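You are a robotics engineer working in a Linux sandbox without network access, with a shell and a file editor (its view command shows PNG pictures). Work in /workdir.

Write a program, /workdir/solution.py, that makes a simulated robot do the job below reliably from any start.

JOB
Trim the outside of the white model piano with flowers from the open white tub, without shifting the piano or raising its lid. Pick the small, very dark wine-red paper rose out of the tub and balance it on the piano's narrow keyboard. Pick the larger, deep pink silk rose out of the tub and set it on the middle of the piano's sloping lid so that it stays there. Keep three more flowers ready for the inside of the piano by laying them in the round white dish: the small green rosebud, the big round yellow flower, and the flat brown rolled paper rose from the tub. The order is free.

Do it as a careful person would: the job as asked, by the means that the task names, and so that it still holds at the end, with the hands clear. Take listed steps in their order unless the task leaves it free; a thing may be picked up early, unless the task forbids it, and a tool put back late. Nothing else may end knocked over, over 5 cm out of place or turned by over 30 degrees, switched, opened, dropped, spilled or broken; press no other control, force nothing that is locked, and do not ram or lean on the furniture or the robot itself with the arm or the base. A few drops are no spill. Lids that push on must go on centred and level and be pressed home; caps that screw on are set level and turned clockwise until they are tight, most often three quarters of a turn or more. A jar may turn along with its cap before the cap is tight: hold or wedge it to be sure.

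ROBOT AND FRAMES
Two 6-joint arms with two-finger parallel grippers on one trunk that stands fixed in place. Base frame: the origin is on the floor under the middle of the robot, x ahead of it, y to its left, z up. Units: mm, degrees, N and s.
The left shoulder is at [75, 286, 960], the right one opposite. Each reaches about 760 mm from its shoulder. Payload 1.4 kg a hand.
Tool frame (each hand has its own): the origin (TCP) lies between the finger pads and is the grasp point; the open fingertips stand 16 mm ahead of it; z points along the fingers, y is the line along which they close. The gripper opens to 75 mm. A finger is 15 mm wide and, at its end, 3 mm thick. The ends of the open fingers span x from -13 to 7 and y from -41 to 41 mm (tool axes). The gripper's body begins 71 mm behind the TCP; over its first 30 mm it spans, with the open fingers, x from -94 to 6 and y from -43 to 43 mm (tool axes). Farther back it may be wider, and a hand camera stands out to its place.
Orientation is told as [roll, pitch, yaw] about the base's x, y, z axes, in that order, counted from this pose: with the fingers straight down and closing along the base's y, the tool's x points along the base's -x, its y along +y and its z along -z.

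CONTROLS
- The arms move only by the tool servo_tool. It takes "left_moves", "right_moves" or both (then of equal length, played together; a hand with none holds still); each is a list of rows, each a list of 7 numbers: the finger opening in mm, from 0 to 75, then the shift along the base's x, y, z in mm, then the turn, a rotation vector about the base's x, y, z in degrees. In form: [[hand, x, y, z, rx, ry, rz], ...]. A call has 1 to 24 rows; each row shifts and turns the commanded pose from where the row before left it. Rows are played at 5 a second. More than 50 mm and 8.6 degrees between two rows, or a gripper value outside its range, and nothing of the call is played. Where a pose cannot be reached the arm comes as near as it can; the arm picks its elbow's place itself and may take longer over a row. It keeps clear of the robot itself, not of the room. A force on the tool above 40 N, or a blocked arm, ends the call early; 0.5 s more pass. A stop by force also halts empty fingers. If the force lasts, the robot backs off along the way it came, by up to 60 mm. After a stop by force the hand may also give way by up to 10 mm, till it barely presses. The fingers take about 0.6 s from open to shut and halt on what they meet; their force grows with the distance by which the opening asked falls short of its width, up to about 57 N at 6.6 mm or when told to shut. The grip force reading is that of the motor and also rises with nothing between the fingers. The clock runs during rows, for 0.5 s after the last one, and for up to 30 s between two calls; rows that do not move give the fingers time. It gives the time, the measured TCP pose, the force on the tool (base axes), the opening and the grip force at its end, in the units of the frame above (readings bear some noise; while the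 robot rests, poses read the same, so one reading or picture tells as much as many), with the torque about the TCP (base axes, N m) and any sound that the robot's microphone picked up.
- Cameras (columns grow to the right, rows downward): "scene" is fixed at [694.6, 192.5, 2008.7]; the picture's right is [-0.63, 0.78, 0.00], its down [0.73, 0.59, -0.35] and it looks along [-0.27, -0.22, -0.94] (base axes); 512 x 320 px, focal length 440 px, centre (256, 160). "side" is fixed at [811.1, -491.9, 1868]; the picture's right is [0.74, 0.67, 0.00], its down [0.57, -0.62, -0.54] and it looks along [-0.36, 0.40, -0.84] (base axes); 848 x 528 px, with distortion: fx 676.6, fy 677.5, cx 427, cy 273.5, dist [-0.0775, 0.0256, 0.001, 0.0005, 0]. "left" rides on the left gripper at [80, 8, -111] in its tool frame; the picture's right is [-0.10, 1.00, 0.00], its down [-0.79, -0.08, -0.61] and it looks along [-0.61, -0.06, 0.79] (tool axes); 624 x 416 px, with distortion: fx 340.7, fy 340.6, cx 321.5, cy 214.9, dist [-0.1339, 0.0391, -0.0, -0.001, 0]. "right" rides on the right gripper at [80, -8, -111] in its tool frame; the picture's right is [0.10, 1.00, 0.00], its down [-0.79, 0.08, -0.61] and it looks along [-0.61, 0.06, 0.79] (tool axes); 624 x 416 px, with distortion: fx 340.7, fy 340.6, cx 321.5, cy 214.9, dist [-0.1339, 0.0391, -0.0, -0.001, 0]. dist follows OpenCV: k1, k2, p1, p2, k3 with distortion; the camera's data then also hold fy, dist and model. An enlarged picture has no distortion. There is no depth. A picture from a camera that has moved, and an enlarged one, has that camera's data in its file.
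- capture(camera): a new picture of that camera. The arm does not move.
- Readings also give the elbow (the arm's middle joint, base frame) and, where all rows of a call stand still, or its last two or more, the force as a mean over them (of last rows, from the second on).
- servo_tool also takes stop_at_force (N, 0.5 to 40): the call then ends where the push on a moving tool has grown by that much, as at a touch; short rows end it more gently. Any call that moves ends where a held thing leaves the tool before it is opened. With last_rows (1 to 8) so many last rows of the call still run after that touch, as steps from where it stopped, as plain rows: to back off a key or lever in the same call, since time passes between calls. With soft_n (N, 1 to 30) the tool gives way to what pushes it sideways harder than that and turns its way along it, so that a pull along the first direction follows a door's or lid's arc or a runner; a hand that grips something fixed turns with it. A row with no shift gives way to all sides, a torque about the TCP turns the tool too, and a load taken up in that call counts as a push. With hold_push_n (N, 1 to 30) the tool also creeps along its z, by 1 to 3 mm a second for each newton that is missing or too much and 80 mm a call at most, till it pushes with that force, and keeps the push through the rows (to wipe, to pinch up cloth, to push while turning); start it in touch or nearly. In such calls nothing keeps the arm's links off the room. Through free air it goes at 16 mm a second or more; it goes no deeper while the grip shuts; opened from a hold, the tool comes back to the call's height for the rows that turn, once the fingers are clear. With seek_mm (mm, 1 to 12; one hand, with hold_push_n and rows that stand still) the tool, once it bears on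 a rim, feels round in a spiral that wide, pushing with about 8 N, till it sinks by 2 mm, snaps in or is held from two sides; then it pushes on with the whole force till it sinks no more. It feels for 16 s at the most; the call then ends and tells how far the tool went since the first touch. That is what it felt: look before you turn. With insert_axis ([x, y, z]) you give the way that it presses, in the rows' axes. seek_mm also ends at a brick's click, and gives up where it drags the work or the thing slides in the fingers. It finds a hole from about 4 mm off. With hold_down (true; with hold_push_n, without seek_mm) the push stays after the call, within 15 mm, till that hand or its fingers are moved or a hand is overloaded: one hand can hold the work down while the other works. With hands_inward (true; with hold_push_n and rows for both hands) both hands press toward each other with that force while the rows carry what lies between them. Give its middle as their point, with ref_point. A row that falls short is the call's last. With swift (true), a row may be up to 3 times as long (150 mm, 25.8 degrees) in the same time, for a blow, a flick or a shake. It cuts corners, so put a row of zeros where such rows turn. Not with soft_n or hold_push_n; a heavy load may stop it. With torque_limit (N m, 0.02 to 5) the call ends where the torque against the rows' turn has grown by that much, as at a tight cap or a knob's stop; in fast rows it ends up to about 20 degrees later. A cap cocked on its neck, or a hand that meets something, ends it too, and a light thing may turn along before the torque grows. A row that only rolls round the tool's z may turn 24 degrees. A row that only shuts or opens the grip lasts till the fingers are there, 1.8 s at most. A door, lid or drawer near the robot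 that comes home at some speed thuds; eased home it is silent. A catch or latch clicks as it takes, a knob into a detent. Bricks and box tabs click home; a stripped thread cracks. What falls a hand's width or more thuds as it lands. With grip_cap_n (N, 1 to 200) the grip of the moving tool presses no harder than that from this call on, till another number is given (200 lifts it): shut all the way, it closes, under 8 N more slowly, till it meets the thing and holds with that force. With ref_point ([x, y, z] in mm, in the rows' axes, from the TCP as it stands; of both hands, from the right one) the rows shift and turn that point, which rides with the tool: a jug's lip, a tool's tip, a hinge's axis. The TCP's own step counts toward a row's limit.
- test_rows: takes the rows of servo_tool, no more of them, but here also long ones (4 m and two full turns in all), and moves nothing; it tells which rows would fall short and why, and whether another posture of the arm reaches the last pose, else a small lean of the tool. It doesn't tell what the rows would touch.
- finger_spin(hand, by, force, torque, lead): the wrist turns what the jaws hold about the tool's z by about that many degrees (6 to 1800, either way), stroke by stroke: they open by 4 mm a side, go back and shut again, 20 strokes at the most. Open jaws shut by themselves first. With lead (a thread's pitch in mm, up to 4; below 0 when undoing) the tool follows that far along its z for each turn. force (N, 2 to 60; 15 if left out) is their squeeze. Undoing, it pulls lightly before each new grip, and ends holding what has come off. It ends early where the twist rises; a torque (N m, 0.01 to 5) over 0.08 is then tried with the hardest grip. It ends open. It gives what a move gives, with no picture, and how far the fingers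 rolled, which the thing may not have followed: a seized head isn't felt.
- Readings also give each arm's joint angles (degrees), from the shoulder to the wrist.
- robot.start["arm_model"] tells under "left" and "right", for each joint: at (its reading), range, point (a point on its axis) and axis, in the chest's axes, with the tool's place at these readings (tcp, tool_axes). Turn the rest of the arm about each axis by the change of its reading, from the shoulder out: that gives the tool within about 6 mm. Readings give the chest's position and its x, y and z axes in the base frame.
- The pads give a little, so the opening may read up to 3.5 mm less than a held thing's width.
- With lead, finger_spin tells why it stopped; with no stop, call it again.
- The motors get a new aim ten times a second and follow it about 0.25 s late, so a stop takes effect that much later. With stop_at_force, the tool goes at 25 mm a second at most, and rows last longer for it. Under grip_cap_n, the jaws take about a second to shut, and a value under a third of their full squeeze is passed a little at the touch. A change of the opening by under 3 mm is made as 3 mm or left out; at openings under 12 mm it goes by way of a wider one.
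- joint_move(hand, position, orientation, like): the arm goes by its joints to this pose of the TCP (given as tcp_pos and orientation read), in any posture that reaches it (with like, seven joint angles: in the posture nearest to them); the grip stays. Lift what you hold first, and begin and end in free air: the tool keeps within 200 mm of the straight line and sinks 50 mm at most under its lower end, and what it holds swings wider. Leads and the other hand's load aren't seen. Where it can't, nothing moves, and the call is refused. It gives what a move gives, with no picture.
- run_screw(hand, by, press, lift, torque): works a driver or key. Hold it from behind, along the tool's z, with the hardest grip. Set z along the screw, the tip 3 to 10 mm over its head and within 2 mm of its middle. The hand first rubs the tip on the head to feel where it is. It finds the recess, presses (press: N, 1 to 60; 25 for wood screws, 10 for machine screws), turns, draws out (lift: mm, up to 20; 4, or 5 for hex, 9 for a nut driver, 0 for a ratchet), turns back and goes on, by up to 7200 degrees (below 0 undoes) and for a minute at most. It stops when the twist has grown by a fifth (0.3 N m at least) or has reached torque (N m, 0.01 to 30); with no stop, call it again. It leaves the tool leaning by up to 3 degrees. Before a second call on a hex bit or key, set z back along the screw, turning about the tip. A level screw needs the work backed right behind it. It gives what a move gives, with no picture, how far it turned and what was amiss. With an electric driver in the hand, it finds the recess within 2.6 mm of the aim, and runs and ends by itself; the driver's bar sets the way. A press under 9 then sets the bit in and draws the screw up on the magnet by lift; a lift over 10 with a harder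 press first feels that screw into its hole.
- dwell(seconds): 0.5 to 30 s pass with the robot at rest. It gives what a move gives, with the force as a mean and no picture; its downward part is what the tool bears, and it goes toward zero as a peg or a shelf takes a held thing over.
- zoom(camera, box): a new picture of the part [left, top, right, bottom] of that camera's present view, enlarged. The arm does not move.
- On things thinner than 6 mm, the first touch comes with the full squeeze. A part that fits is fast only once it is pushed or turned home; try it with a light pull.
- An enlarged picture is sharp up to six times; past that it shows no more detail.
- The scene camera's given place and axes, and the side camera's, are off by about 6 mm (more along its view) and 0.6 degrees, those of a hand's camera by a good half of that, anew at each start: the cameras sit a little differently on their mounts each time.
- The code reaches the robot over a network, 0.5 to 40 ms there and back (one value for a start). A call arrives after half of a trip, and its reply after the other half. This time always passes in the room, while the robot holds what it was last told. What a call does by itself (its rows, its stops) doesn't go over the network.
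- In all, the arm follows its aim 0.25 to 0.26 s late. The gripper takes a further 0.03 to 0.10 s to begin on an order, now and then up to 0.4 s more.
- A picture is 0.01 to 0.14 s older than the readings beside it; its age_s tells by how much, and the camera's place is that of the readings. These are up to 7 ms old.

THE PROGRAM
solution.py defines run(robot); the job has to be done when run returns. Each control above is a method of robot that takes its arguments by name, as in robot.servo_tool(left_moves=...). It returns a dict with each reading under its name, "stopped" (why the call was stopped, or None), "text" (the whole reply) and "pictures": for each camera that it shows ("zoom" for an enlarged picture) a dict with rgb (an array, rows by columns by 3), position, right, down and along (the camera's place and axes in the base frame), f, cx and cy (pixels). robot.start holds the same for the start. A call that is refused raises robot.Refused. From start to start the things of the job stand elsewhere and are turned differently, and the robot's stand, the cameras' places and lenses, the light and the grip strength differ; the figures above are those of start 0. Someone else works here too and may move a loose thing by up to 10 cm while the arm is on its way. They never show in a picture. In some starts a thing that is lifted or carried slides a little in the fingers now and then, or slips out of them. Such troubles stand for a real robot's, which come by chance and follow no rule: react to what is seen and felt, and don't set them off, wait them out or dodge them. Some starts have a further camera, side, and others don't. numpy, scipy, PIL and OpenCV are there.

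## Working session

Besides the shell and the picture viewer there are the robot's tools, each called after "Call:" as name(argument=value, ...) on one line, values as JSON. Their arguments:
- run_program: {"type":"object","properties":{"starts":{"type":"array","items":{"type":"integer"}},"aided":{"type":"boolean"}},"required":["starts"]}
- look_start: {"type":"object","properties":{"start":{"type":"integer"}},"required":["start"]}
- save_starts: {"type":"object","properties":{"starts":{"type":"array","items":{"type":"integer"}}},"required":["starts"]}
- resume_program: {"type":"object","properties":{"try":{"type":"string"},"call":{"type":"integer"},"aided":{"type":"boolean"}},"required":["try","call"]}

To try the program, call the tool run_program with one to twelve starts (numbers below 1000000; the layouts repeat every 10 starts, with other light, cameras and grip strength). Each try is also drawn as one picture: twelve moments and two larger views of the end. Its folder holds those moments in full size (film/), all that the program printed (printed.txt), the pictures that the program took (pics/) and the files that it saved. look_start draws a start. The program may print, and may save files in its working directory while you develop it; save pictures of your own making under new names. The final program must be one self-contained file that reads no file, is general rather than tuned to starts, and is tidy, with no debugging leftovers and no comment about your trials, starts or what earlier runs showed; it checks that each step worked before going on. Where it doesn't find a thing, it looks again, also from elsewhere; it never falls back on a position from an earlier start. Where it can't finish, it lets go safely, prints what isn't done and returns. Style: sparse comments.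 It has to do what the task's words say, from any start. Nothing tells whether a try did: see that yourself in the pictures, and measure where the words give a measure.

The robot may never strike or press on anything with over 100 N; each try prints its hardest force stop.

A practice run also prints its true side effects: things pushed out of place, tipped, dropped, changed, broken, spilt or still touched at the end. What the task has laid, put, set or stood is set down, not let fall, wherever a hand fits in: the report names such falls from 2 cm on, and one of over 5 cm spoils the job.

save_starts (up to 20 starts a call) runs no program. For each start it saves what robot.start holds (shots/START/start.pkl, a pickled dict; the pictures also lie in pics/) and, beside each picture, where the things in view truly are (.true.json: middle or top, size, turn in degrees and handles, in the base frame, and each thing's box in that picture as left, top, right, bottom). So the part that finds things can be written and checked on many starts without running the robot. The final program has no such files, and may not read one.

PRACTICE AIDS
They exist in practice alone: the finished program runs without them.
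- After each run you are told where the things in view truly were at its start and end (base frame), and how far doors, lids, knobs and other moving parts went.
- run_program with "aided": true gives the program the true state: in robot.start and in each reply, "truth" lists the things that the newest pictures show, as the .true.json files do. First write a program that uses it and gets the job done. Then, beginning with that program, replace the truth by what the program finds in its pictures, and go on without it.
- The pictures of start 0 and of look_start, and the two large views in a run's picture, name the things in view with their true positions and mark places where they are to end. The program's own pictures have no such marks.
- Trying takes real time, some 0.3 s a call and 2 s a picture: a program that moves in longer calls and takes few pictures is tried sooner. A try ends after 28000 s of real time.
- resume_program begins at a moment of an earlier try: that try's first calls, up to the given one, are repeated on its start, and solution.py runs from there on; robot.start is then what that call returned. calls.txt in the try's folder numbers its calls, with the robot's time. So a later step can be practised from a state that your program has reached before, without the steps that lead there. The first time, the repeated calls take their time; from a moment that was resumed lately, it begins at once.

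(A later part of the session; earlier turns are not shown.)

```bash
cd /workdir; cat src/10_base.py src/40_arm.py
```

```text
"""Trims the model piano with two roses and lays three more flowers in the dish.

The hand cameras are located by matching the table's grain against a top view from the scene
camera, which corrects the arms' readings. Units are mm and degrees, in the base frame.
"""
from contextlib import suppress
from dataclasses import dataclass, field, replace
from functools import lru_cache
from itertools import islice, product

import cv2
import numpy as np
from scipy.ndimage import distance_transform_edt, map_coordinates
from scipy.optimize import least_squares
from scipy.spatial.transform import Rotation

UP = np.array([0.0, 0.0, 1.0])
CIRCLE = np.array([[np.cos(a), np.sin(a), 0] for a in np.radians(range(0, 360, 30))])
FINGERS_DOWN = np.diag([-1.0, 1.0, -1.0])
HANDS = ("right", "left")
FULL_OPENING = 75
HOVER = 35.0
TABLE_GUESS = 760.0
WORK_AREA = np.array([[150.0, -350.0], [830.0, 430.0]])


class Trouble(Exception):
    """A step did not work."""


def norm(v):
    return np.linalg.norm(v, axis=-1)


def turn(vector):
    return Rotation.from_rotvec(vector, degrees=True).as_matrix()


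def turn_vector(matrix):
    return Rotation.from_matrix(matrix).as_rotvec(degrees=True)


def attitude(yaw, tilt=0.0, roll=0.0):
    """Tool axes with the fingertips swung forward by tilt, heading along yaw."""
    return turn([0, 0, yaw]) @ turn([0, -tilt, 0]) @ turn([roll, 0, 0]) @ FINGERS_DOWN


def lifted(xy, z):
    xy = np.asarray(xy, float)[..., :2]
    return np.concatenate([xy, np.broadcast_to(z, xy.shape[:-1])[..., None]], -1)


def blur(image, sigma):
    return cv2.GaussianBlur(image, (0, 0), sigma)


@dataclass
class Pose:
    p: np.ndarray
    R: np.ndarray

    def __call__(self, points):
        return np.asarray(points, float) @ self.R.T + self.p

    def __matmul__(self, other):
        return Pose(self(other.p), self.R @ other.R)

    def local(self, points):
        return (np.asarray(points, float) - self.p) @ self.R

    def inverse(self):
        return Pose(-self.p @ self.R, self.R.T)

    def shifted(self, shift):
        return Pose(self.p + shift, self.R)

    def moved(self, step):
        return Pose(self.p + step[:3], turn(step[3:]) @ self.R)

    def step_to(self, other):
        return np.r_[other.p - self.p, turn_vector(other.R @ self.R.T)]


@dataclass
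class View:
    """A picture without distortion, with the pose of its camera."""
    rgb: np.ndarray
    f: float
    centre: np.ndarray
    pose: Pose

    @staticmethod
    def of(picture):
        axes = Rotation.from_matrix(np.array([picture[k] for k in ("right", "down", "along")]).T)
        return View(picture["rgb"], picture["f"], np.array([picture["cx"], picture["cy"]]) - 0.5,
                    Pose(np.array(picture["position"], float), axes.as_matrix()))

    @property
    def size(self):
        return np.array(self.rgb.shape[1::-1])

    def project(self, points):
        q = self.pose.local(points)
        return self.f * q[..., :2] / np.maximum(q[..., 2:], 1.0) + self.centre

    def sees(self, points, margin=0):
        uv = self.project(points)
        return ((uv >= margin) & (uv <= self.size - 1 - margin)).all(-1)

    def rays(self, uv):
        return lifted((np.asarray(uv) - self.centre) / self.f, 1.0) @ self.pose.R.T

    def hit(self, uv, z):
        rays = self.rays(uv)
        return self.pose.p + rays * ((z - self.pose.p[2]) / np.minimum(rays[..., 2:], -1e-3))

    def scale(self, point):
        """Pixels per mm at a point."""
        return self.f / self.pose.local(point)[..., 2]

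    def top_view(self, grid, z, image=None):
        """The picture laid on the level z, and where that is valid."""
        image = self.rgb if image is None else image
        lens = np.array([[self.f, 0, self.centre[0]], [0, self.f, self.centre[1]], [0, 0, 1]])
        plane = np.c_[[0, grid.cell, 0], [grid.cell, 0, 0], lifted(grid.origin, z) - self.pose.p]
        warp = lens @ self.pose.R.T @ plane
        how = dict(dsize=grid.shape[::-1], flags=cv2.INTER_LINEAR | cv2.WARP_INVERSE_MAP)
        valid = cv2.warpPerspective(np.full(image.shape[:2], 255, np.uint8), warp, **how) == 255
        rows, cols = np.ogrid[:grid.shape[0], :grid.shape[1]]
        valid &= warp[2, 0] * cols + warp[2, 1] * rows + warp[2, 2] > 0
        return cv2.warpPerspective(image, warp, **how), valid


@dataclass
class Grid:
    """A raster on a level: rows run along x, columns along y."""
    origin: np.ndarray
    shape: tuple
    cell: float

    @staticmethod
    def over(low, high, cell):
        low = np.asarray(low, float)
        return Grid(low, tuple(int(n) for n in np.ceil((high - low) / cell)), cell)

    def index(self, points):
        return (np.asarray(points)[..., :2] - self.origin) / self.cell

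    def point(self, index):
        return self.origin + np.asarray(index) * self.cell

    def points(self):
        return self.point(np.moveaxis(np.indices(self.shape), 0, -1))

    def spots(self, z):
        return lifted(self.points().reshape(-1, 2), z)

    def fill(self, outline):
        mask = np.zeros(self.shape, np.uint8)
        cv2.fillPoly(mask, [np.int32(self.index(outline)[:, ::-1] * 16)], 1, shift=4)
        return mask


def sample(image, uv):
    return map_coordinates(image, [uv[..., 1], uv[..., 0]], order=1, mode="nearest")


def spread(corners, spacing):
    """Evenly spaced points along a polyline."""
    corners = np.asarray(corners, float)
    run = np.r_[0, np.cumsum(norm(np.diff(corners, axis=0)))]
    return np.stack([np.interp(np.arange(0, run[-1], spacing), run, c) for c in corners.T], -1)


def contrast(image, uv, offset):
    """How much brighter the picture is on one side of a chain of pixels than on the other."""
    along = np.gradient(uv, axis=-2)
    across = along[..., ::-1] * [1, -1] * offset / norm(along)[..., None]
    return sample(image, uv + across) - sample(image, uv - across)


def best_of(score, middle, reach, step):
    """Maximises a score, which takes rows of parameters, on a grid and then on finer ones."""
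    middle, reach, step = (np.array(v, float) for v in (middle, reach, step))
    for _ in range(6):
        axes = [np.arange(-n, n + 1) * s for n, s in zip(np.round(reach / step), step)]
        tries = middle + np.stack(np.meshgrid(*axes), -1).reshape(-1, len(axes))
        scores = np.concatenate([score(part) for part in np.array_split(tries, len(tries) // 500 + 1)])
        middle, reach, step = tries[scores.argmax()], np.minimum(reach, step), step / 2
    return middle, scores.max()


def between(start, end, stride=25.0):
    """Poses on the straight way, at most stride apart."""
    step = start.step_to(end)
    count = int(np.ceil(max(norm(step[:3]) / stride, norm(step[3:]) / 4.5, 1)))
    return [start.moved(step * (k + 1) / count) for k in range(count)]


class Arm:
    """One arm, moved in true poses: its readings are corrected and its commands lead the friction."""
    FRICTION = np.array([0.2, 0.72, 0.5, 0.48, 0.32, 0.2])
    LEAST_BEND, LEAST_WIDTH, TOUCH, FIRM, NO_CAP = 33.0, 10, 0.19, 1.45, 200

    def __init__(self, robot, hand, calibration):
        self.robot, self.hand, self.calibration = robot, hand, calibration
        self.chain = Chain(robot.start, hand)
        self.asked, self.width, self.lead = float(FULL_OPENING), None, np.outer([-1, 1], self.FRICTION)
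        self.note(robot.start)
        self.command, self.other = self.read, None
        self.mount = self.read.inverse() @ View.of(robot.start["pictures"][hand]).pose

    def note(self, reply):
        axes = Rotation.from_euler("xyz", reply[self.hand + "_orientation"], degrees=True).as_matrix()
        self.read = Pose(np.array(reply[self.hand + "_tcp_pos"], float), axes @ FINGERS_DOWN)
        coarse = np.array(reply[self.hand + "_joint angles"])[Chain.JOINTS]
        fine = self.chain.solve(self.read, coarse)
        self.q = coarse if fine is None else fine
        self.opening, self.squeeze = reply[self.hand + "_opening"], reply[self.hand + "_gripper_force"]

    @property
    def pose(self):
        return self.read.moved(self.calibration.error(self.hand, self.chain, self.q, self.read))

    def joints(self, pose, q=None):
        """The joint readings at which the tool truly has this pose; None if it is too far."""
        q, read = self.q if q is None else q, pose
        for _ in range(2):
            read = pose.moved(-self.calibration.error(self.hand, self.chain, q, read))
            q = self.chain.solve(read, q)
            if q is None:
                break
        return q

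    def reaches(self, pose, leeway=3.0):
        """A nearly straight elbow does not count: there the readings cannot be trusted."""
        q = self.joints(pose)
        return self.chain.leeway(q) > leeway and q[2] > self.LEAST_BEND + leeway

    def admits(self, poses):
        """Whether the robot finds the way through these poses clear of its own body."""
        q, aims = self.q, [self.command]
        for pose in poses:
            q = self.joints(pose, q)
            if q is None:
                return False
            aims.append(self.chain.forward(q)[0])
        rows = [[self.asked, *a.step_to(b).tolist()] for a, b in zip(aims, aims[1:])]
        return "fall short" not in self.robot.test_rows(**{self.hand + "_moves": rows})["text"]

    def play(self, rows, **options):
        """Returns why the rows were cut short, if they were; that resets the commands of both arms."""
        for first in range(0, len(rows), 24):
            reply = self.robot.servo_tool(**{self.hand + "_moves": rows[first:first + 24]}, **options)
            self.note(reply)
            if reply["stopped"]:
                for arm in (self, self.other):
                    arm.note(reply)
                    arm.command = arm.read
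                if "left the tool" in reply["stopped"]:
                    self.width = None
                return reply["stopped"]
        return None

    def follow(self, poses):
        q, command, rows = self.q, self.command, []
        for pose in poses:
            goal = self.joints(pose, q)
            if self.chain.leeway(goal) < 0:
                raise Trouble(f"the {self.hand} arm cannot reach {pose.p.round()}")
            heading = np.clip((goal - q) / 0.08, -1, 1)
            aim = goal + self.lead.mean(0) + heading * (self.lead[1] - self.lead[0]) / 2
            aim = self.chain.forward(np.clip(aim, *(self.chain.limits + [0.3, -0.3]).T))[0]
            step = command.step_to(aim)
            count = int(max(norm(step[:3]) / 48, norm(step[3:]) / 8.2)) + 1
            rows += [[self.asked, *(step / count).tolist()]] * count
            q, command = goal, aim
        self.command = command
        stopped = self.play(rows + [[self.asked] + [0.0] * 6] * 2)
        if stopped:
            raise Trouble(f"the {self.hand} arm was {stopped}")
        pushed = np.abs(heading) == 1
        side = (heading[pushed] > 0).astype(int)
        self.lead[side, pushed] += 0.6 * np.clip(q - self.q, -0.5, 0.5)[pushed]
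        self.lead = np.clip(self.lead, np.outer([-1, 1], self.FRICTION) - 1, np.outer([-1, 1], self.FRICTION) + 1)

    def go(self, *poses, stride=25.0):
        self.follow([step for a, b in zip((self.pose, *poses), poses) for step in between(a, b, stride)])

    def settle(self, pose, within=0.8, tries=8):
        for _ in range(tries):
            if norm(self.pose.p - pose.p) < within:
                break
            self.go(pose, stride=4.0)
        if norm(self.pose.p - pose.p) > within + 6:
            raise Trouble(f"the {self.hand} arm did not get to {pose.p.round()}")

    def rest(self):
        """Takes the lead off the command, towards which the arm would creep."""
        step, self.command = self.command.step_to(self.read), self.read
        self.play([[self.asked, *step.tolist()]])

    def move_fingers(self, *openings, **options):
        self.asked, self.width = float(openings[-1]), None
        self.play([[float(opening)] + [0.0] * 6 for opening in openings], **options)

    def set_opening(self, opening):
        self.move_fingers(opening, grip_cap_n=self.NO_CAP)

    def shut(self, force):
        """Shuts the fingers with a capped force, and tells whether they come to rest firmly."""
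        resting = []
        for _ in range(8):
            before = self.opening
            self.move_fingers(0, 0, 0, grip_cap_n=force)
            resting = (resting if abs(self.opening - before) < 0.6 else []) + [self.squeeze]
            if len(resting) == 4:
                break
        trace("grip", self.opening, round(np.mean(resting[-3:]), 1))
        self.width = self.opening
        return np.mean(resting[-3:]) > self.FIRM

    def touches(self):
        """Whether the fingers touch anything; the noisy grip force is read till that is plain."""
        excess = 0.0
        for _ in range(20):
            self.note(self.robot.dwell(seconds=0.5))
            excess += self.squeeze ** 2 - self.TOUCH ** 2
            if abs(excess) > 4 * self.TOUCH ** 2:
                break
        return excess > 0

    def nudge(self):
        """Closes the fingers by their least step, 3 mm. Less is asked for, so that they never strain against a thing."""
        start = self.opening
        for change in (2.0, 2.2, 2.4, 2.6):
            self.set_opening(start - change)
            self.note(self.robot.dwell(seconds=0.5))
            if self.opening < start - 1:
                return
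        raise Trouble(f"the {self.hand} fingers do not move")

    def pinch(self):
        """Takes a frail thing by one least step from just clear of it, and tells whether that worked.

        After each touch the fingers back off and come again. A touch 1 mm wider than the last shows that both
        fingers meet the thing; if the next one is 2 mm narrower, it is as deep as one step can go.
        """
        widest, touches = self.opening + 2, []
        for _ in range(16):
            while self.opening > self.LEAST_WIDTH + 3 and not self.touches():
                self.nudge()
            touches.append(self.opening)
            trace("touch", self.opening)
            if not self.LEAST_WIDTH + 3 < self.opening < widest:
                break
            if list(np.diff(touches[-3:]).round()) == [1, -2]:
                self.width = self.opening
                return True
            self.set_opening(self.opening + 4)
        return False

    def holds(self):
        if self.width is None or not self.LEAST_WIDTH < self.opening < self.width + 4:
            return False
        return self.squeeze > 2 * self.TOUCH or self.touches()

    def release(self, opening):
        first = round(self.opening) + 3
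        self.move_fingers(*range(first, max(opening, first) + 1, 3))

    def picture(self):
        """A picture of the hand's camera, with the camera's pose in the tool's frame."""
        return replace(zoom(self.robot, self.hand), pose=self.mount)


def zoom(robot, camera, box=None):
    if box is None:
        box = [0, 0, *robot.start["pictures"][camera]["rgb"].shape[1::-1]]
    return View.of(robot.zoom(camera=camera, box=[int(b) for b in box])["pictures"]["zoom"])
```

```bash
cd /workdir; cat src/70_job.py
```

```text
def sharp_scene(robot, detail):
    """The scene camera's picture of the work area, pieced together from enlargements."""
    whole = View.of(robot.capture(camera="scene")["pictures"]["scene"])
    spots = Grid.over(*WORK_AREA, 20.0).spots(TABLE_GUESS + 40)
    gain = min(6.0, 1 / (detail * whole.scale(spots.mean(0))))
    image = cv2.resize(whole.rgb, None, fx=gain, fy=gain).astype(np.float32)
    view = View(image, whole.f * gain, (whole.centre + 0.5) * gain - 0.5, whole.pose)
    pixels, size = whole.project(spots[whole.sees(spots)]), np.ceil(whole.size / gain)
    for step in np.unique((pixels - pixels.min(0)) // (size - 4), axis=0):
        corner = np.clip(np.floor(pixels.min(0)) + step * (size - 4) - 2, 0, whole.size - size)
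        tile = zoom(robot, "scene", [*corner, *(corner + size)])
        ratio = view.f / tile.f
        warp = np.c_[ratio * np.eye(2), view.centre - ratio * tile.centre]
        inner = cv2.warpAffine(np.pad(np.ones(tile.size[::-1] - 6, np.float32), 3), warp, view.size) > 0.99
        part = cv2.warpAffine(tile.rgb, warp, view.size, flags=cv2.INTER_CUBIC)[inner]
        image[inner] = part * (image[inner].mean(0) / part.mean(0))
    return view


def at(point, *angles):
    return Pose(np.array(point, float), attitude(*angles))


class Survey:
    """Finds out where the cameras, the arms and the things on the table are."""
    PARK = {"right": at([200, -450, 1000], -30), "left": at([230, 450, 1000], 30)}
    LOOKOUTS = {
        "right": [at([350, -50, 960], 0), at([440, -60, 950], 25, 10, 10), at([360, 30, 940], 40, 10, -10),
                  at([480, -80, 950], -10, 25), at([400, 20, 935], 30, 30), at([370, -80, 930], -15, 15)],
        "left": [at([380, 200, 960], 0), at([470, 130, 960], -30, 10, 10), at([350, 60, 940], -40, 0, -10),
                 at([500, 200, 970], 10, 20), at([420, 60, 940], -10, 25), at([400, 160, 930], 15, 15)]}
    OVERLOOKS = {"right": [at([380, -110, 875], 20, -15), at([290, -130, 890], 10, -20), at([360, 0, 900], 35, 10)],
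                 "left": [at([290, 110, 890], -30, -20), at([380, 190, 900], -10, -10), at([400, 50, 910], -40, 5)]}
    MIDDLE, RANGE = np.array([400.0, 30.0]), 330

    def __init__(self, robot):
        self.robot, self.calibration = robot, Calibration(TABLE_GUESS)
        self.arms = {hand: Arm(robot, hand, self.calibration) for hand in HANDS}
        self.arms["left"].other, self.arms["right"].other = self.arms["right"], self.arms["left"]
        self.bench = Bench(TABLE_GUESS)
        self.planner = Planner(self.bench)
        self.scene = self.raw_scene = self.table_map = None
        self.lost = set()

    def calibrate(self):
        for hand, arm in self.arms.items():
            arm.go(self.PARK[hand])
        self.raw_scene = sharp_scene(self.robot, 0.62)
        self.table_map = TableMap(self.raw_scene, TABLE_GUESS)
        for hand, arm in self.arms.items():
            sights = []
            for pose in self.LOOKOUTS[hand]:
                if arm.reaches(pose):
                    arm.go(*[at([300, pose.p[1] * 2, 990], 0)] * (not sights), pose)
                    sights.append((arm.picture(), arm.q, arm.read))
            arm.go(at([300, arm.pose.p[1] * 2, 990], 0), self.PARK[hand])
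            arm.mount = arm.mount.shifted(mount_error([view for view, _, _ in sights]))
            if sum(self.register(arm, replace(view, pose=arm.mount), q, read, 40) for view, q, read in sights) < 3:
                raise Trouble(f"the {hand} camera could not be located")
            trace("mount", arm.mount.p)
        self.calibration.fix_room()
        self.bench.table = self.calibration.table
        self.scene = self.calibration.scene(self.raw_scene)
        self.table_map = TableMap(self.scene, self.bench.table)

    def register(self, arm, view, q, read, search):
        tool = read.moved(self.calibration.error(arm.hand, arm.chain, q, read))
        pixels = self.table_map.match(replace(view, pose=tool @ view.pose), search)
        if pixels is None:
            return False
        return self.calibration.update(arm.hand, arm.chain, q, read, view, self.raw_scene, *pixels)

    def look(self, arm):
        """A hand picture in the base frame; the table in it refines the arm's pose."""
        view = arm.picture()
        self.register(arm, view, arm.q, arm.read, 10)
        return replace(view, pose=arm.pose @ view.pose)

    def travel(self, arm, goal):
        corners = self.planner.route(arm, arm.pose, goal, arm.opening, insist=True)
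        arm.go(*corners or [arm.pose.shifted(-70 * arm.pose.R[:, 2])], goal)

    def park(self):
        for hand, arm in self.arms.items():
            if norm(arm.pose.p - self.PARK[hand].p) > 30:
                self.travel(arm, self.PARK[hand])

    def views(self):
        """The scene camera's picture, then those of the hands from several places."""
        yield self.scene
        for hand, arm in self.arms.items():
            for pose in self.OVERLOOKS[hand]:
                if arm.reaches(pose):
                    self.travel(arm, pose)
                    yield self.look(arm)
            self.park()

    def find_thing(self, view, thing):
        fits = [fit_outline(view, thing, self.bench.places[thing])] if thing in self.bench.places else []
        if not fits or fits[0][1] < 0.65:
            fits = [fit_outline(view, thing, guess) for guess in search_outline(view, thing, self.bench.table)]
        pose, fit = max(fits, key=lambda found: found[1])
        if fit >= 0.65:
            self.bench.places[thing] = pose
        return fit >= 0.65

    def flower_near(self, view, kind, near, reach):
        for radius in (reach, 8):
            blob = find_blob(view, kind, near, radius, self.bench.flowers.values())
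            if blob is None:
                return None
            near = self.bench.resting(view, view.project(blob.mean(0)), kind.height / 2)
        sizes, axes = np.linalg.eigh(np.cov(blob[:, :2].T))
        radii = kind.radius * np.clip(np.sqrt(sizes / np.sqrt(sizes.prod())), 0.9, 1.12)
        return Flower(kind, near, axes * radii ** 2 @ axes.T) if norm(near[:2] - self.MIDDLE) < self.RANGE else None

    def find_again(self, last):
        """A flower at about the place where it was last seen or put."""
        view = self.scene
        if not self.bench.shows(view.pose.p, last) and find_blob(view, last.kind, last.middle, 8) is not None:
            return last
        return self.flower_near(view, last.kind, last.middle, 14)

    def search(self, view, kind):
        places = [(self.bench.places[TUB].p + UP * 15, 100)] * (kind in (PINK, WINE, ROLLED))
        if view is self.scene:
            places.append((lifted(self.MIDDLE, self.bench.table + 15), self.RANGE))
        else:
            spots = Grid.over([270, -230], [680, 330], 100.0).spots(self.bench.table + 15)
            places += [(spot, 72) for spot in spots[view.sees(spots)]]
        return next(filter(None, (self.flower_near(view, kind, near, reach) for near, reach in places)), None)

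    def keep(self, flower):
        if flower:
            self.bench.flowers[flower.kind] = flower
        return flower is not None

    def find_all(self):
        last, self.bench.flowers, things = self.bench.flowers, {}, [PIANO, TUB, DISH]
        for view in self.views():
            things = [thing for thing in things if not self.find_thing(view, thing)]
            if not things:
                break
        else:
            raise Trouble(f"the {things[0].name} was not found")
        kinds = [kind for kind in KINDS if kind not in last or not self.keep(self.find_again(last[kind]))]
        for view in self.views():
            kinds = [kind for kind in kinds if not self.keep(self.search(view, kind))]
            if self.lost.issuperset(kinds):
                break
            trace("searching", [kind.name for kind in kinds])
        self.lost = set(kinds)
        self.park()

    def refresh(self):
        self.park()
        self.scene = self.calibration.scene(sharp_scene(self.robot, 0.9))
        self.find_all()

    def bare_spots(self):
        """Free spots of the table between the arms, the roomiest first."""
        grid = Grid.over([230, -160], [540, 260], 2.0)
        image, valid = self.scene.top_view(grid, self.bench.table, blur(self.scene.rgb, 1.5))
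        level, spots = brightness(image, 1), lifted(grid.points(), self.bench.table)
        bare = valid & (norm(chroma(image, valid)) < 0.1) & (np.abs(level - np.median(level)) < 0.45)
        bare &= self.bench.ground(spots) == self.bench.table
        room = distance_transform_edt(np.pad(bare, 1))[1:-1, 1:-1] * grid.cell
        while room.max() > 32:
            spot = spots[np.unravel_index(room.argmax(), room.shape)]
            room[norm(spots - spot) < 50] = 0
            yield spot


class Transfer:
    """Carries out a plan, looking and feeling on the way."""

    def __init__(self, survey, plan, slack):
        self.survey, self.bench, self.plan, self.slack = survey, survey.bench, plan, slack
        self.arm, self.kind = plan.arm, plan.flower.kind
        self.middle = self.picture = None
        self.aloft = self.released = False

    def check_place(self, view, thing):
        """Makes sure that a thing has not been moved, by the part of its outline that the hand does not hide."""
        arm, pose = self.arm, self.bench.places[thing]
        edge = arm.pose.local(pose(thing.outline)) - arm.mount.p
        x, y, _ = (arm.mount.p + edge * (16 - arm.mount.p[2]) / edge[:, 2:]).T
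        hidden = (x < -75) | (x < 25) & (np.abs(y) < arm.opening / 2 + 14 - 0.9 * np.minimum(x, 0))
        shown = view.sees(pose(thing.outline), 10) & ~hidden & (edge[:, 2] > 0)
        if shown.mean() > 0.15:
            _, fit = fit_outline(view, thing, pose, shown)
            trace("  check", thing.name, round(shown.mean(), 2), round(fit, 2))
            if fit < thing.LEAST_FIT:
                raise Trouble(f"the {thing.name} is no longer where it was")

    def check_flower(self):
        """Makes sure that the flower has not been moved, where the hand's camera can see it."""
        flower, view = self.plan.flower, self.survey.look(self.arm)
        if not (view.sees(flower.middle, 20) and self.bench.shows(view.pose.p, flower)):
            return
        blob = find_blob(view, self.kind, flower.middle, 8)
        trace("  sighted", None if blob is None else view.pose.R.T @ (blob.mean(0) - flower.middle))
        if blob is None or norm(blob.mean(0) - flower.middle) > self.slack:
            raise Trouble(f"the {self.kind.name} is no longer where it was")

    def grip(self):
        """A grip that stays loose is taken anew; tightening it on the flower could crush it."""
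        arm, grasp, force = self.arm, self.plan.grasp, self.kind.squeeze
        if self.kind == WINE:
            arm.rest()
            if arm.pinch():
                return
            arm.set_opening(grasp.opening)
        for tries_left in (4, 3, 2, 1, 0):
            arm.settle(grasp.pose, 1.5, 3)
            firm = arm.shut(force)
            if not arm.holds():
                raise Trouble(f"the {self.kind.name} was missed")
            if firm or not tries_left:
                return
            arm.release(grasp.opening)
            force *= 1.1

    def pick(self):
        arm, flower, grasp = self.arm, self.plan.flower, self.plan.grasp
        arm.set_opening(grasp.opening)
        arm.go(*self.plan.approach)
        self.check_flower()
        try:
            just_above = 16 - grasp.middle[2] + self.kind.height / 2 + 3
            for height, within in ((grasp.rise, 3), (just_above, 2.5), (8, 3), (0, 1.5)):
                pose = grasp.pose.shifted(UP * height)
                arm.go(pose, stride=8)
                arm.settle(pose, within, 5)
                self.check_flower()
                trace("pick", height, "off", arm.pose.p - pose.p)
            self.grip()
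        except Trouble:
            arm.set_opening(grasp.opening)
            arm.go(grasp.hover, stride=8)
            raise
        del self.bench.flowers[self.kind]
        self.middle, self.aloft = arm.pose.local(flower.middle) * [1, 0, 1], True
        trace("@", self.kind.name, arm.pose(self.middle), "held", self.middle, arm.opening)

    def inspect(self):
        """Takes a picture, and notes how far the flower is seen or felt to have slid down in the fingers."""
        arm = self.arm
        if not arm.holds():
            raise Trouble(f"the {self.kind.name} slipped out of the fingers")
        view, down, seen, sure = self.survey.look(arm), -arm.pose.R[2], 0, 0
        if self.bench.distance(np.linspace(view.pose.p, arm.pose(self.middle), 40)).min() > 3:
            before, self.picture = self.picture, replace(view, pose=arm.mount)
            if before:
                shift, sure = shift_between(before, self.picture, self.middle, 0.42 * (arm.opening + 4))
                across = facing(before, self.middle).R[:, :2]
                fall = across @ across.T @ down
                seen = shift @ fall / (fall @ fall) * (sure > 0.45)
        felt = np.sqrt(arm.width ** 2 - arm.opening ** 2) / 2 if arm.width - arm.opening > 1.4 else 0
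        trace("@", self.kind.name, arm.pose(self.middle), "sure", round(sure, 2), "seen", round(seen, 1), "felt", round(felt, 1), "N", arm.squeeze, arm.opening)
        if max(seen, felt) > 1.5:
            self.middle, arm.width = self.middle + down * max(seen, felt), arm.opening
        return view

    def set_down(self, setting):
        """Lowers the flower in ever shorter steps and lets go just clear of its place, so that it is never pressed."""
        arm, site = self.arm, setting.site
        spot, on_keys = setting.pose(setting.middle), site.thing is PIANO and self.kind == WINE
        heights = (17, 10.5, 6, 3.3, 1.5) if on_keys else (14, 7, 2.5)
        for height in heights:
            view = self.inspect()
            if on_keys and height > 10:
                piano, fit = fit_keys(view, self.bench.places[PIANO])
                trace("keys", self.bench.places[PIANO].local(piano.p), round(fit, 2))
                if fit < 0.4:
                    raise Trouble("the keyboard is not where it was")
                spot = setting.pose(setting.middle) + piano.p - self.bench.places[PIANO].p
            elif site.thing and height > 10:
                self.check_place(view, site.thing)
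            middle = spot + UP * height + site.away * 0.45 * (height - heights[-1])
            pose = Pose(middle - setting.pose.R @ self.middle, setting.pose.R)
            arm.go(pose, stride=4)
            arm.settle(pose, 0.3 * height + (1.6 if on_keys else 2.2), 3)
            self.aloft = not arm.holds() and self.aloft
            trace("place", height, "off", arm.pose.p - pose.p)
        self.bench.flowers[self.kind] = Flower(self.kind, spot, np.eye(2) * self.kind.radius ** 2)
        arm.release(setting.opening)
        self.released = True
        arm.go(pose.shifted(UP * 8 + site.away * 4), setting.hover.shifted(site.away * 5), stride=6)

    def give_up(self):
        """Returns a flower that is still held to where it came from, or else lowers it where it is."""
        arm, grasp, planner = self.arm, self.plan.grasp, self.survey.planner
        with suppress(Trouble):
            if arm.holds():
                corners = planner.route(arm, arm.pose, grasp.hover, arm.opening, self.kind, self.middle, insist=True)
                arm.go(*corners or self.plan.carry[::-1], grasp.hover)
                self.set_down(grasp)
        with suppress(Trouble):
            if arm.holds():
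                spot = arm.pose(self.middle)
                ground = self.bench.ground(spot + CIRCLE * self.kind.radius).max()
                arm.go(arm.pose.shifted(UP * (ground + self.kind.height / 2 + 4 - spot[2])), stride=5)
        if not self.released:
            arm.release(grasp.opening)

    def run(self):
        self.pick()
        try:
            self.inspect()
            self.arm.go(self.plan.carry[0], stride=15)
            self.inspect()
            self.arm.go(*self.plan.carry[1:], self.plan.setting.hover)
            self.set_down(self.plan.setting)
        except Exception:
            self.give_up()
            raise
        finally:
            if self.aloft:
                self.bench.upset.add(self.kind)


class Job:
    ORDER, TRIES = (PINK, ROLLED, GREEN, YELLOW, WINE), 9
    DISH_SLOTS = {YELLOW: (14, 0, 0), GREEN: (-15, 17.5, 0), ROLLED: (-15, -17.5, 0)}

    def __init__(self, robot):
        self.survey = Survey(robot)
        self.arms, self.bench, self.planner = self.survey.arms, self.survey.bench, self.survey.planner

    def is_done(self, kind):
        if kind not in self.bench.flowers:
            return False
        x, y, z = self.bench.places[PIANO if kind in (PINK, WINE) else DISH].local(self.bench.flowers[kind].middle)
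        if kind == WINE:
            return abs(x) < 65 and -24 < y < 0 and z > Piano.KEYS
        if kind == PINK:
            return abs(x + 22) < 28 and abs(y - 124) < 26
        return np.hypot(x, y) < Dish.RADIUS - 0.9 * kind.radius

    def sites(self, kind):
        piano = self.bench.places[PIANO]
        if kind == WINE:
            return [Site(Pose(piano([x, -16, Piano.KEYS]), np.eye(3)), abs(x) / 30, PIANO, -piano.R[:, 1])
                    for x in (0, -15, -30)]
        if kind == PINK:
            spot = np.array([-21.0, 120.0])
            return [Site(self.bench.footing(piano(lifted(spot, PIANO.lid_height(spot)))), 0, PIANO)]
        dish, sites = self.bench.places[DISH].p, []
        x, y, _ = dish - self.arms["right"].chain.points[0]
        slot = dish + turn([0, 0, np.degrees(np.arctan2(y, x))]) @ self.DISH_SLOTS[kind]
        base = 0.75 * kind.radius * CIRCLE
        others = [flower for other, flower in self.bench.flowers.items() if other != kind]
        for spot in Grid.over(dish[:2] - 30, dish[:2] + 31, 3.0).spots(dish[2] + Dish.FLOOR):
            gap = min([flower.distance(spot) - kind.radius for flower in others], default=99)
            rise = self.bench.ground(spot + base).max() - spot[2]
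            if norm(spot - dish) < 30:
                cost = 0.3 * norm(spot - slot) + rise + 2 * np.exp(-gap / 2)
                sites.append(Site(Pose(spot + UP * rise, np.eye(3)), cost, DISH))
        return cheapest_first(sites)[:2]

    def direct_plan(self, flower, sites):
        hands = HANDS[::-1] if flower.kind == PINK else HANDS
        return next(filter(None, (self.planner.transfer(self.arms[hand], flower, sites) for hand in hands)), None)

    def plan(self, kind):
        """A transfer to the flower's place, or else to a free spot from which that can be done."""
        flower, sites = self.bench.flowers[kind], self.sites(kind)
        plan = self.direct_plan(flower, sites)
        for spot in islice(self.survey.bare_spots(), 0 if plan else 4):
            if self.direct_plan(replace(flower, middle=spot + UP * kind.height / 2), sites):
                plan = self.direct_plan(flower, [Site(Pose(spot, np.eye(3)))])
            if plan:
                break
        if plan is None:
            raise Trouble(f"the {kind.name} cannot be reached")
        trace("PLAN", kind.name, plan.arm.hand, plan.grasp.lean, plan.grasp.opening, "bite", 16 - plan.grasp.middle[2], round(plan.grasp.cost, 1), round(plan.setting.cost, 1), plan.setting.site.foot.p)
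        return plan

    def run(self):
        self.survey.calibrate()
        self.survey.find_all()
        tries = dict.fromkeys(self.ORDER, 0)
        while True:
            due = [kind for kind in self.ORDER
                   if kind in self.bench.flowers and not self.is_done(kind) and tries[kind] < self.TRIES]
            if not due:
                return
            kind = min(due, key=lambda kind: tries[kind] // 3)
            tries[kind] += 1
            try:
                Transfer(self.survey, self.plan(kind), 5 + min(tries[kind], 6)).run()
            except Trouble as trouble:
                print(f"{trouble}; looking again")
            self.survey.refresh()


def trace(*words):
    print(*words)


def run(robot):
    job = Job(robot)
    try:
        job.run()
    except Exception as trouble:
        print(f"stopped: {trouble}")
        with suppress(Trouble, robot.Refused):
            job.survey.park()
    undone = [kind.name for kind in Job.ORDER if not job.is_done(kind)]
    print(f"not in place: {', '.join(undone)}" if undone else "all five flowers are in place")
```

```bash
cd /workdir; cat src/50_bench.py src/55_sight.py
```

```text
@dataclass(frozen=True)
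class Kind:
    name: str
    hue: float
    radius: float
    height: float
    bite: float  # how far behind the fingertips its middle is held
    squeeze: float


PINK = Kind("pink silk rose", 17, 21.5, 30, 9, 3.2)
WINE = Kind("wine-red paper rose", 36, 14, 23, 6.5, 1.0)
YELLOW = Kind("yellow flower", 78, 21.5, 29, 9.5, 3.0)
GREEN = Kind("green rosebud", 91, 13, 26, 8, 2.3)
ROLLED = Kind("rolled paper rose", 74, 12, 15, 3, 2.0)
KINDS = (YELLOW, PINK, WINE, GREEN, ROLLED)


@dataclass
class Flower:
    kind: Kind
    middle: np.ndarray
    ellipse: np.ndarray

    def half_width(self, direction):
        direction = direction[..., :2] / (norm(direction[..., :2])[..., None] + 1e-9)
        return np.sqrt(np.einsum("...i,ij,...j", direction, self.ellipse, direction))

    def distance(self, points):
        offset = points - self.middle
        return prism(norm(offset[..., :2]) - self.half_width(offset), offset[..., 2] - self.kind.height / 2)


def prism(side, top):
    """Distance from an upright body, given those from its side and from its top."""
    return np.hypot(np.maximum(side, 0), np.maximum(top, 0)) + np.minimum(np.maximum(side, top), 0)


def box_side(points, middle, half, radius=0.0):
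    x, y = np.moveaxis(np.abs(points[..., :2] - middle) - half + radius, -1, 0)
    return prism(x, y) - radius


def rounded_box(half, radius):
    angles = np.radians([90 * quarter + a for quarter in range(4) for a in range(0, 91, 15)])
    corners = np.repeat([[1, 1], [-1, 1], [-1, -1], [1, -1]], 7, axis=0) * (np.array(half) - radius)
    points = corners + radius * np.c_[np.cos(angles), np.sin(angles)]
    return spread(np.vstack([points, points[:1]]), 2.0)


class Piano:
    """Frame: x along the keys to the lid's high side, y from the wall behind the keys to the tail."""
    name, YAWS, LEAST_FIT = "piano", 360, 0.25
    KEYS, SLOPE = 61.0, 11.9
    LID = np.array([(-80.3, -4), (-73, -4), (-71, 0), (63, 0), (65, -4), (69.3, -4), (69.3, 40), (68, 48), (64, 55),
                    (55, 61), (43, 69), (36, 77), (32.5, 85), (31.5, 95), (31.5, 155), (30, 167), (26, 180),
                    (20, 190), (10, 200), (0, 204.5), (-12, 207), (-25, 208), (-40, 206.5), (-52, 203.5),
                    (-62, 198), (-70, 191), (-76, 182), (-79, 172), (-80.3, 160), (-80.3, -4)])
    BLACK_KEYS = [-71.2 + 6.78 * k for k in range(1, 21) if k % 7 in (1, 2, 4, 5, 6)]

    def __init__(self):
        edge = spread(self.LID, 2.0)
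        self.outline = lifted(edge, self.lid_height(edge))
        self.grid = Grid.over([-200, -150], [200, 330], 1.0)
        inside = self.grid.fill(self.LID)
        self.side = distance_transform_edt(1 - inside) - distance_transform_edt(inside)

    def lid_height(self, points):
        return 113 + (np.clip(points[..., 0], -80, 70) + 21.7) * np.tan(np.radians(self.SLOPE))

    def lid_side(self, points):
        return sample(self.side, self.grid.index(points)[..., ::-1])

    def ground(self, points):
        keys = np.where(box_side(points, [0, -12], [76, 13.5]) < 0, self.KEYS, 0)
        return np.where(self.lid_side(points) < 0, self.lid_height(points), keys)

    def distance(self, points):
        z = points[..., 2]
        over_lid = z - self.lid_height(points)
        return np.min([prism(self.lid_side(points), over_lid),
                       prism(box_side(points, [0, -12], [76, 13.5]), z - self.KEYS),
                       prism(box_side(np.abs(points) * [1, -1, 1], [74.5, -12], [2, 16]), z - 85)
                       + 99 * (points[..., 1] > 4),
                       prism(box_side(points, [44, 38], [27, 36]), over_lid - 4),
                       prism(box_side(points, [2, 178], [21, 29]), over_lid - 4),
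                       *(prism(box_side(points, [-73, y], [23, 13]), over_lid - 5) for y in (41, 133))], axis=0)


class Tub:
    name, YAWS = "tub", 180
    FLOOR, RIM, HALF = 3.0, 58.0, np.array([104.0, 68.0])
    outline = lifted(rounded_box(HALF, 28), RIM)

    def side(self, points):
        return box_side(points, [0, 0], self.HALF, 28)

    def ground(self, points):
        return np.where(self.side(points) < 0, self.FLOOR, 0)

    def distance(self, points):
        side, z = self.side(points), points[..., 2]
        wall = np.maximum(side, -side - np.interp(z, [0, self.RIM], [8.5, 5]))
        return np.minimum(prism(wall, z - self.RIM), prism(side, z - self.FLOOR))


class Dish:
    name, YAWS, LEAST_FIT = "dish", 1, 0.6
    FLOOR, RIM, FLAT, RADIUS = 8.0, 24.0, 32.0, 55.0
    outline = lifted(rounded_box([RADIUS, RADIUS], RADIUS - 0.01), RIM)

    def ground(self, points):
        return np.interp(norm(points[..., :2]), [self.FLAT, self.RADIUS], [self.FLOOR, self.RIM], right=0)

    def distance(self, points):
        out, z = norm(points[..., :2]), points[..., 2]
        slope = np.arctan2(self.RIM - self.FLOOR, self.RADIUS - self.FLAT)
        wall = (z - self.FLOOR) * np.cos(slope) - (out - self.FLAT) * np.sin(slope)
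        return np.maximum(np.minimum(z - self.FLOOR, wall), prism(out - self.RADIUS, z - self.RIM))


PIANO, TUB, DISH = Piano(), Tub(), Dish()


class Bench:
    """What is known to stand on the table."""

    def __init__(self, table):
        self.table, self.places, self.flowers = table, {}, {}
        self.upset = set()

    def ground(self, points):
        heights = [thing.ground(pose.local(points)) for thing, pose in self.places.items()]
        return self.table + np.max([np.zeros(points.shape[:-1]), *heights], axis=0)

    def distance(self, points, without=None):
        return np.min([points[..., 2] - self.table,
                       *(thing.distance(pose.local(points)) for thing, pose in self.places.items()),
                       *(flower.distance(points) for kind, flower in self.flowers.items() if kind != without)], axis=0)

    def footing(self, spot):
        """The pose of a thing's foot that stands at this spot."""
        piano = self.places[PIANO]
        on_lid = PIANO.lid_side(piano.local([spot]))[0] < 0 and spot[2] > piano.p[2] + Piano.KEYS
        return Pose(spot, turn(-piano.R[:, 1] * Piano.SLOPE * on_lid))

    def shows(self, eye, flower):
        """Whether nothing that is known hides any part of the flower from this point."""
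        radius, length = flower.kind.radius, norm(eye - flower.middle)
        run = np.arange(radius, min(length, 220), 4.0)
        line = flower.middle + (eye - flower.middle) * run[:, None] / length
        needed = np.where(run < 2.5 * radius, 0.4 * flower.kind.height, radius * (1 - run / length) + 5)
        return (self.distance(line, flower.kind) > needed).all()

    def resting(self, view, pixel, height):
        """The farthest unhidden point on a line of sight that lies that high above its ground."""
        line = view.hit(pixel, self.table + height + np.arange(135, -0.01, -0.5)[:, None])
        below = line[:, 2] - height < self.ground(line) + 0.26
        entries = np.flatnonzero(below & ~np.r_[False, below[:-1]])
        unhidden = np.minimum.accumulate(self.distance(line))[entries] > -3
        return line[entries[max(unhidden.sum() - 1, 0)]]


def brightness(rgb, sigma):
    return np.log(blur(rgb.astype(np.float32).mean(2), sigma) + 8)


def chroma(rgb, valid, sigma=1.2):
    """Redness and yellowness, relative to the mostly neutral surroundings."""
    r, g, b = np.moveaxis(np.log(blur(rgb.astype(np.float32), sigma) + 6), -1, 0)
    tint = np.dstack([r - g, (r + g) / 2 - b])
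    return (tint - np.median(tint[valid], axis=0)) * valid[..., None]


def placed(points, tries):
    """Points of a thing for each row of x, y, z and yaw."""
    cos, sin = np.cos(np.radians(tries[:, 3:])), np.sin(np.radians(tries[:, 3:]))
    x, y, z = points.T
    return np.stack([cos * x - sin * y, sin * x + cos * y, z + 0 * cos], -1) + tries[:, None, :3]


def stance(pose):
    return np.r_[pose.p, np.degrees(np.arctan2(pose.R[1, 0], pose.R[0, 0]))]


def standing(row):
    return Pose(row[:3], turn([0, 0, row[3]]))


def fit_outline(view, thing, near, shown=slice(None)):
    """A light thing's pose near a guess, and how much of its outline shows."""
    scale = view.scale(near.p)
    level = brightness(view.rgb, max(0.7 * scale, 0.8))

    def score(tries):
        edge = view.project(placed(thing.outline, tries))
        return np.tanh(contrast(level, edge, max(scale, 1.0)) / 0.12)[:, shown].mean(1)

    row, fit = best_of(score, stance(near), [5, 5, 0, 3 * (thing.YAWS > 1)], [1.25, 1.25, 1, 0.75])
    return standing(row), fit


def search_outline(view, thing, table):
    """Likely poses of a light thing anywhere in the work area."""
    grid = Grid.over(*WORK_AREA + [[-80], [80]], 2.0)
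    image, valid = view.top_view(grid, table + thing.outline[:, 2].mean(), blur(view.rgb, 1.0))
    slope = np.dstack(np.gradient(brightness(image, 1.3))) * cv2.erode(np.uint8(valid), np.ones((9, 9)))[..., None]
    slope = np.float32(slope / (norm(slope)[..., None] + 0.03))
    middle, found = thing.outline[:, :2].mean(0), []
    half = int(norm(thing.outline[:, :2] - middle).max() / grid.cell) + 2
    for yaw in range(0, thing.YAWS, 3):
        rotation = turn([0, 0, yaw])[:2, :2]
        edge = (thing.outline[:, :2] - middle) @ rotation.T
        stencil = np.zeros((2 * half + 1, 2 * half + 1, 2), np.float32)
        cells = np.int32(np.round(edge / grid.cell) + half)
        np.add.at(stencil, tuple(cells.T), np.gradient(edge, axis=0)[:, ::-1] * [-1, 1])
        score = cv2.matchTemplate(slope, stencil, cv2.TM_CCORR)
        spot = np.unravel_index(score.argmax(), score.shape)
        found.append((score.max(), *(grid.point(np.add(spot, half)) - rotation @ middle), table, yaw))
    return [standing(np.array(row[1:])) for row in sorted(found, reverse=True)[:2]]


def fit_keys(view, near):
    """The piano's pose from its black keys, and how well they show."""
    scale = view.scale(near([0, -8, Piano.KEYS]))
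    level = brightness(view.rgb, 0.3 * scale)
    pairs = [[(x + side * 0.9, y), (x + side * 2.6, y)]
             for x in Piano.BLACK_KEYS for side in (-1, 1) for y in (-4, -7, -10)]
    pairs += [[(x + dx, -11.4), (x + dx, -14.6)] for x in Piano.BLACK_KEYS for dx in (-0.9, -0.3, 0.3, 0.9)]
    black, white = lifted(pairs, Piano.KEYS - 0.3).swapaxes(0, 1)
    sight = view.pose.p - near([0, -8, Piano.KEYS])
    axes = np.array([[*near.R[:, 0], 0], [*near.R[:, 1], 0], [*sight / sight[2], 0], [0, 0, 0, 1]])

    def score(tries):
        rows = stance(near) + tries @ axes
        step = sample(level, view.project(placed(white, rows))) - sample(level, view.project(placed(black, rows)))
        return np.tanh(step / 0.7).mean(1)

    row, fit = best_of(score, np.zeros(4), [5, 7, 3, 1.5], [0.7, 1, 1, 0.75])
    return standing(stance(near) + row @ axes), fit


def facing(view, point):
    """A frame at the point whose z points at the camera."""
    z = (view.pose.p - point) / norm(view.pose.p - point)
    y = np.cross(z, view.pose.R[:, 1])
    y /= norm(y)
    return Pose(np.asarray(point, float), np.c_[np.cross(y, z), y, z])


def find_blob(view, kind, near, reach, taken=()):
    """Points that cover a flower's silhouette, on the plane through near that faces the camera."""
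    frame = facing(view, near)
    extent = reach + 2.2 * kind.radius
    grid = Grid.over([-extent, -extent], [extent, extent], 0.6 if reach < 50 else 1.0)
    image, valid = replace(view, pose=frame.inverse() @ view.pose).top_view(grid, 0)
    if not valid.any():
        return None
    tint = chroma(image, valid, 0.7 / grid.cell)
    hue, strength = np.degrees(np.arctan2(tint[..., 1], tint[..., 0])), norm(tint)
    calyx = (hue > 96) & (hue < 120) & (strength > 0.25) & (kind != GREEN)
    calyx = blur(np.float32(calyx), 1.5 / grid.cell) > 0.05
    member = np.float32(np.clip((strength - 0.08) / 0.12, 0, 1) * (calyx | (np.abs(hue - kind.hue) < 20)))
    spots = grid.points()
    for other in taken:
        sight = frame.local(other.middle) - frame.local(view.pose.p)
        spot = sight[:2] * norm(view.pose.p - near) / -sight[2]
        member[norm(spots - spot) < other.kind.radius] = 0
    size = kind.radius / grid.cell
    steps = np.arange(-int(1.6 * size), int(1.6 * size) + 1)
    ring = np.hypot(*np.meshgrid(steps, steps)) / size
    core, rim = ring < 0.8, (ring > 1.2) & (ring < 1.6)
    score = cv2.filter2D(member, -1, np.float32(core / core.sum() - 1.3 * rim / rim.sum())) * (norm(spots) <= reach)
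    for _ in range(6):
        peak = np.unravel_index(score.argmax(), score.shape)
        if score[peak] < 0.4:
            break
        away = norm(spots - spots[peak]) / kind.radius
        score[away < 1] = 0
        petals = (away < 0.9) & (strength > 0.15) & ~calyx
        if petals.sum() < 0.25 * (away < 0.9).sum() or abs(np.median(hue[petals]) - kind.hue) > 10:
            continue
        mask = cv2.morphologyEx(np.uint8((member > 0.5) & (away < 1.45)), cv2.MORPH_OPEN, np.ones((3, 3)))
        mask = cv2.morphologyEx(mask, cv2.MORPH_CLOSE, np.ones((5, 5)))
        outlines = cv2.findContours(mask, cv2.RETR_EXTERNAL, cv2.CHAIN_APPROX_NONE)[0]
        if outlines:
            mask = cv2.fillConvexPoly(np.zeros_like(mask), cv2.convexHull(max(outlines, key=cv2.contourArea)), 1)
            return frame(lifted(spots[mask > 0], 0.0))
    return None


def shift_between(before, after, middle, radius):
    """How far a held thing has moved across the line of sight between two pictures, and how sure that is."""
    frame = facing(before, middle)
    grid = Grid.over([-radius - 14] * 2, [radius + 14] * 2, 0.4)
    old, new = (replace(view, pose=frame.inverse() @ view.pose).top_view(grid, 0)[0] for view in (before, after))
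    old, new = (brightness(image, 1.0) - brightness(image, 6.0) for image in (old, new))
    core = np.s_[35:-35, 35:-35]
    score = cv2.matchTemplate(new, old[core], cv2.TM_CCOEFF_NORMED, mask=np.uint8(norm(grid.points()) < radius)[core])
    peak = np.unravel_index(score.argmax(), score.shape)
    return frame.R @ lifted((np.array(peak) - 35) * grid.cell, 0.0), score[peak]
```

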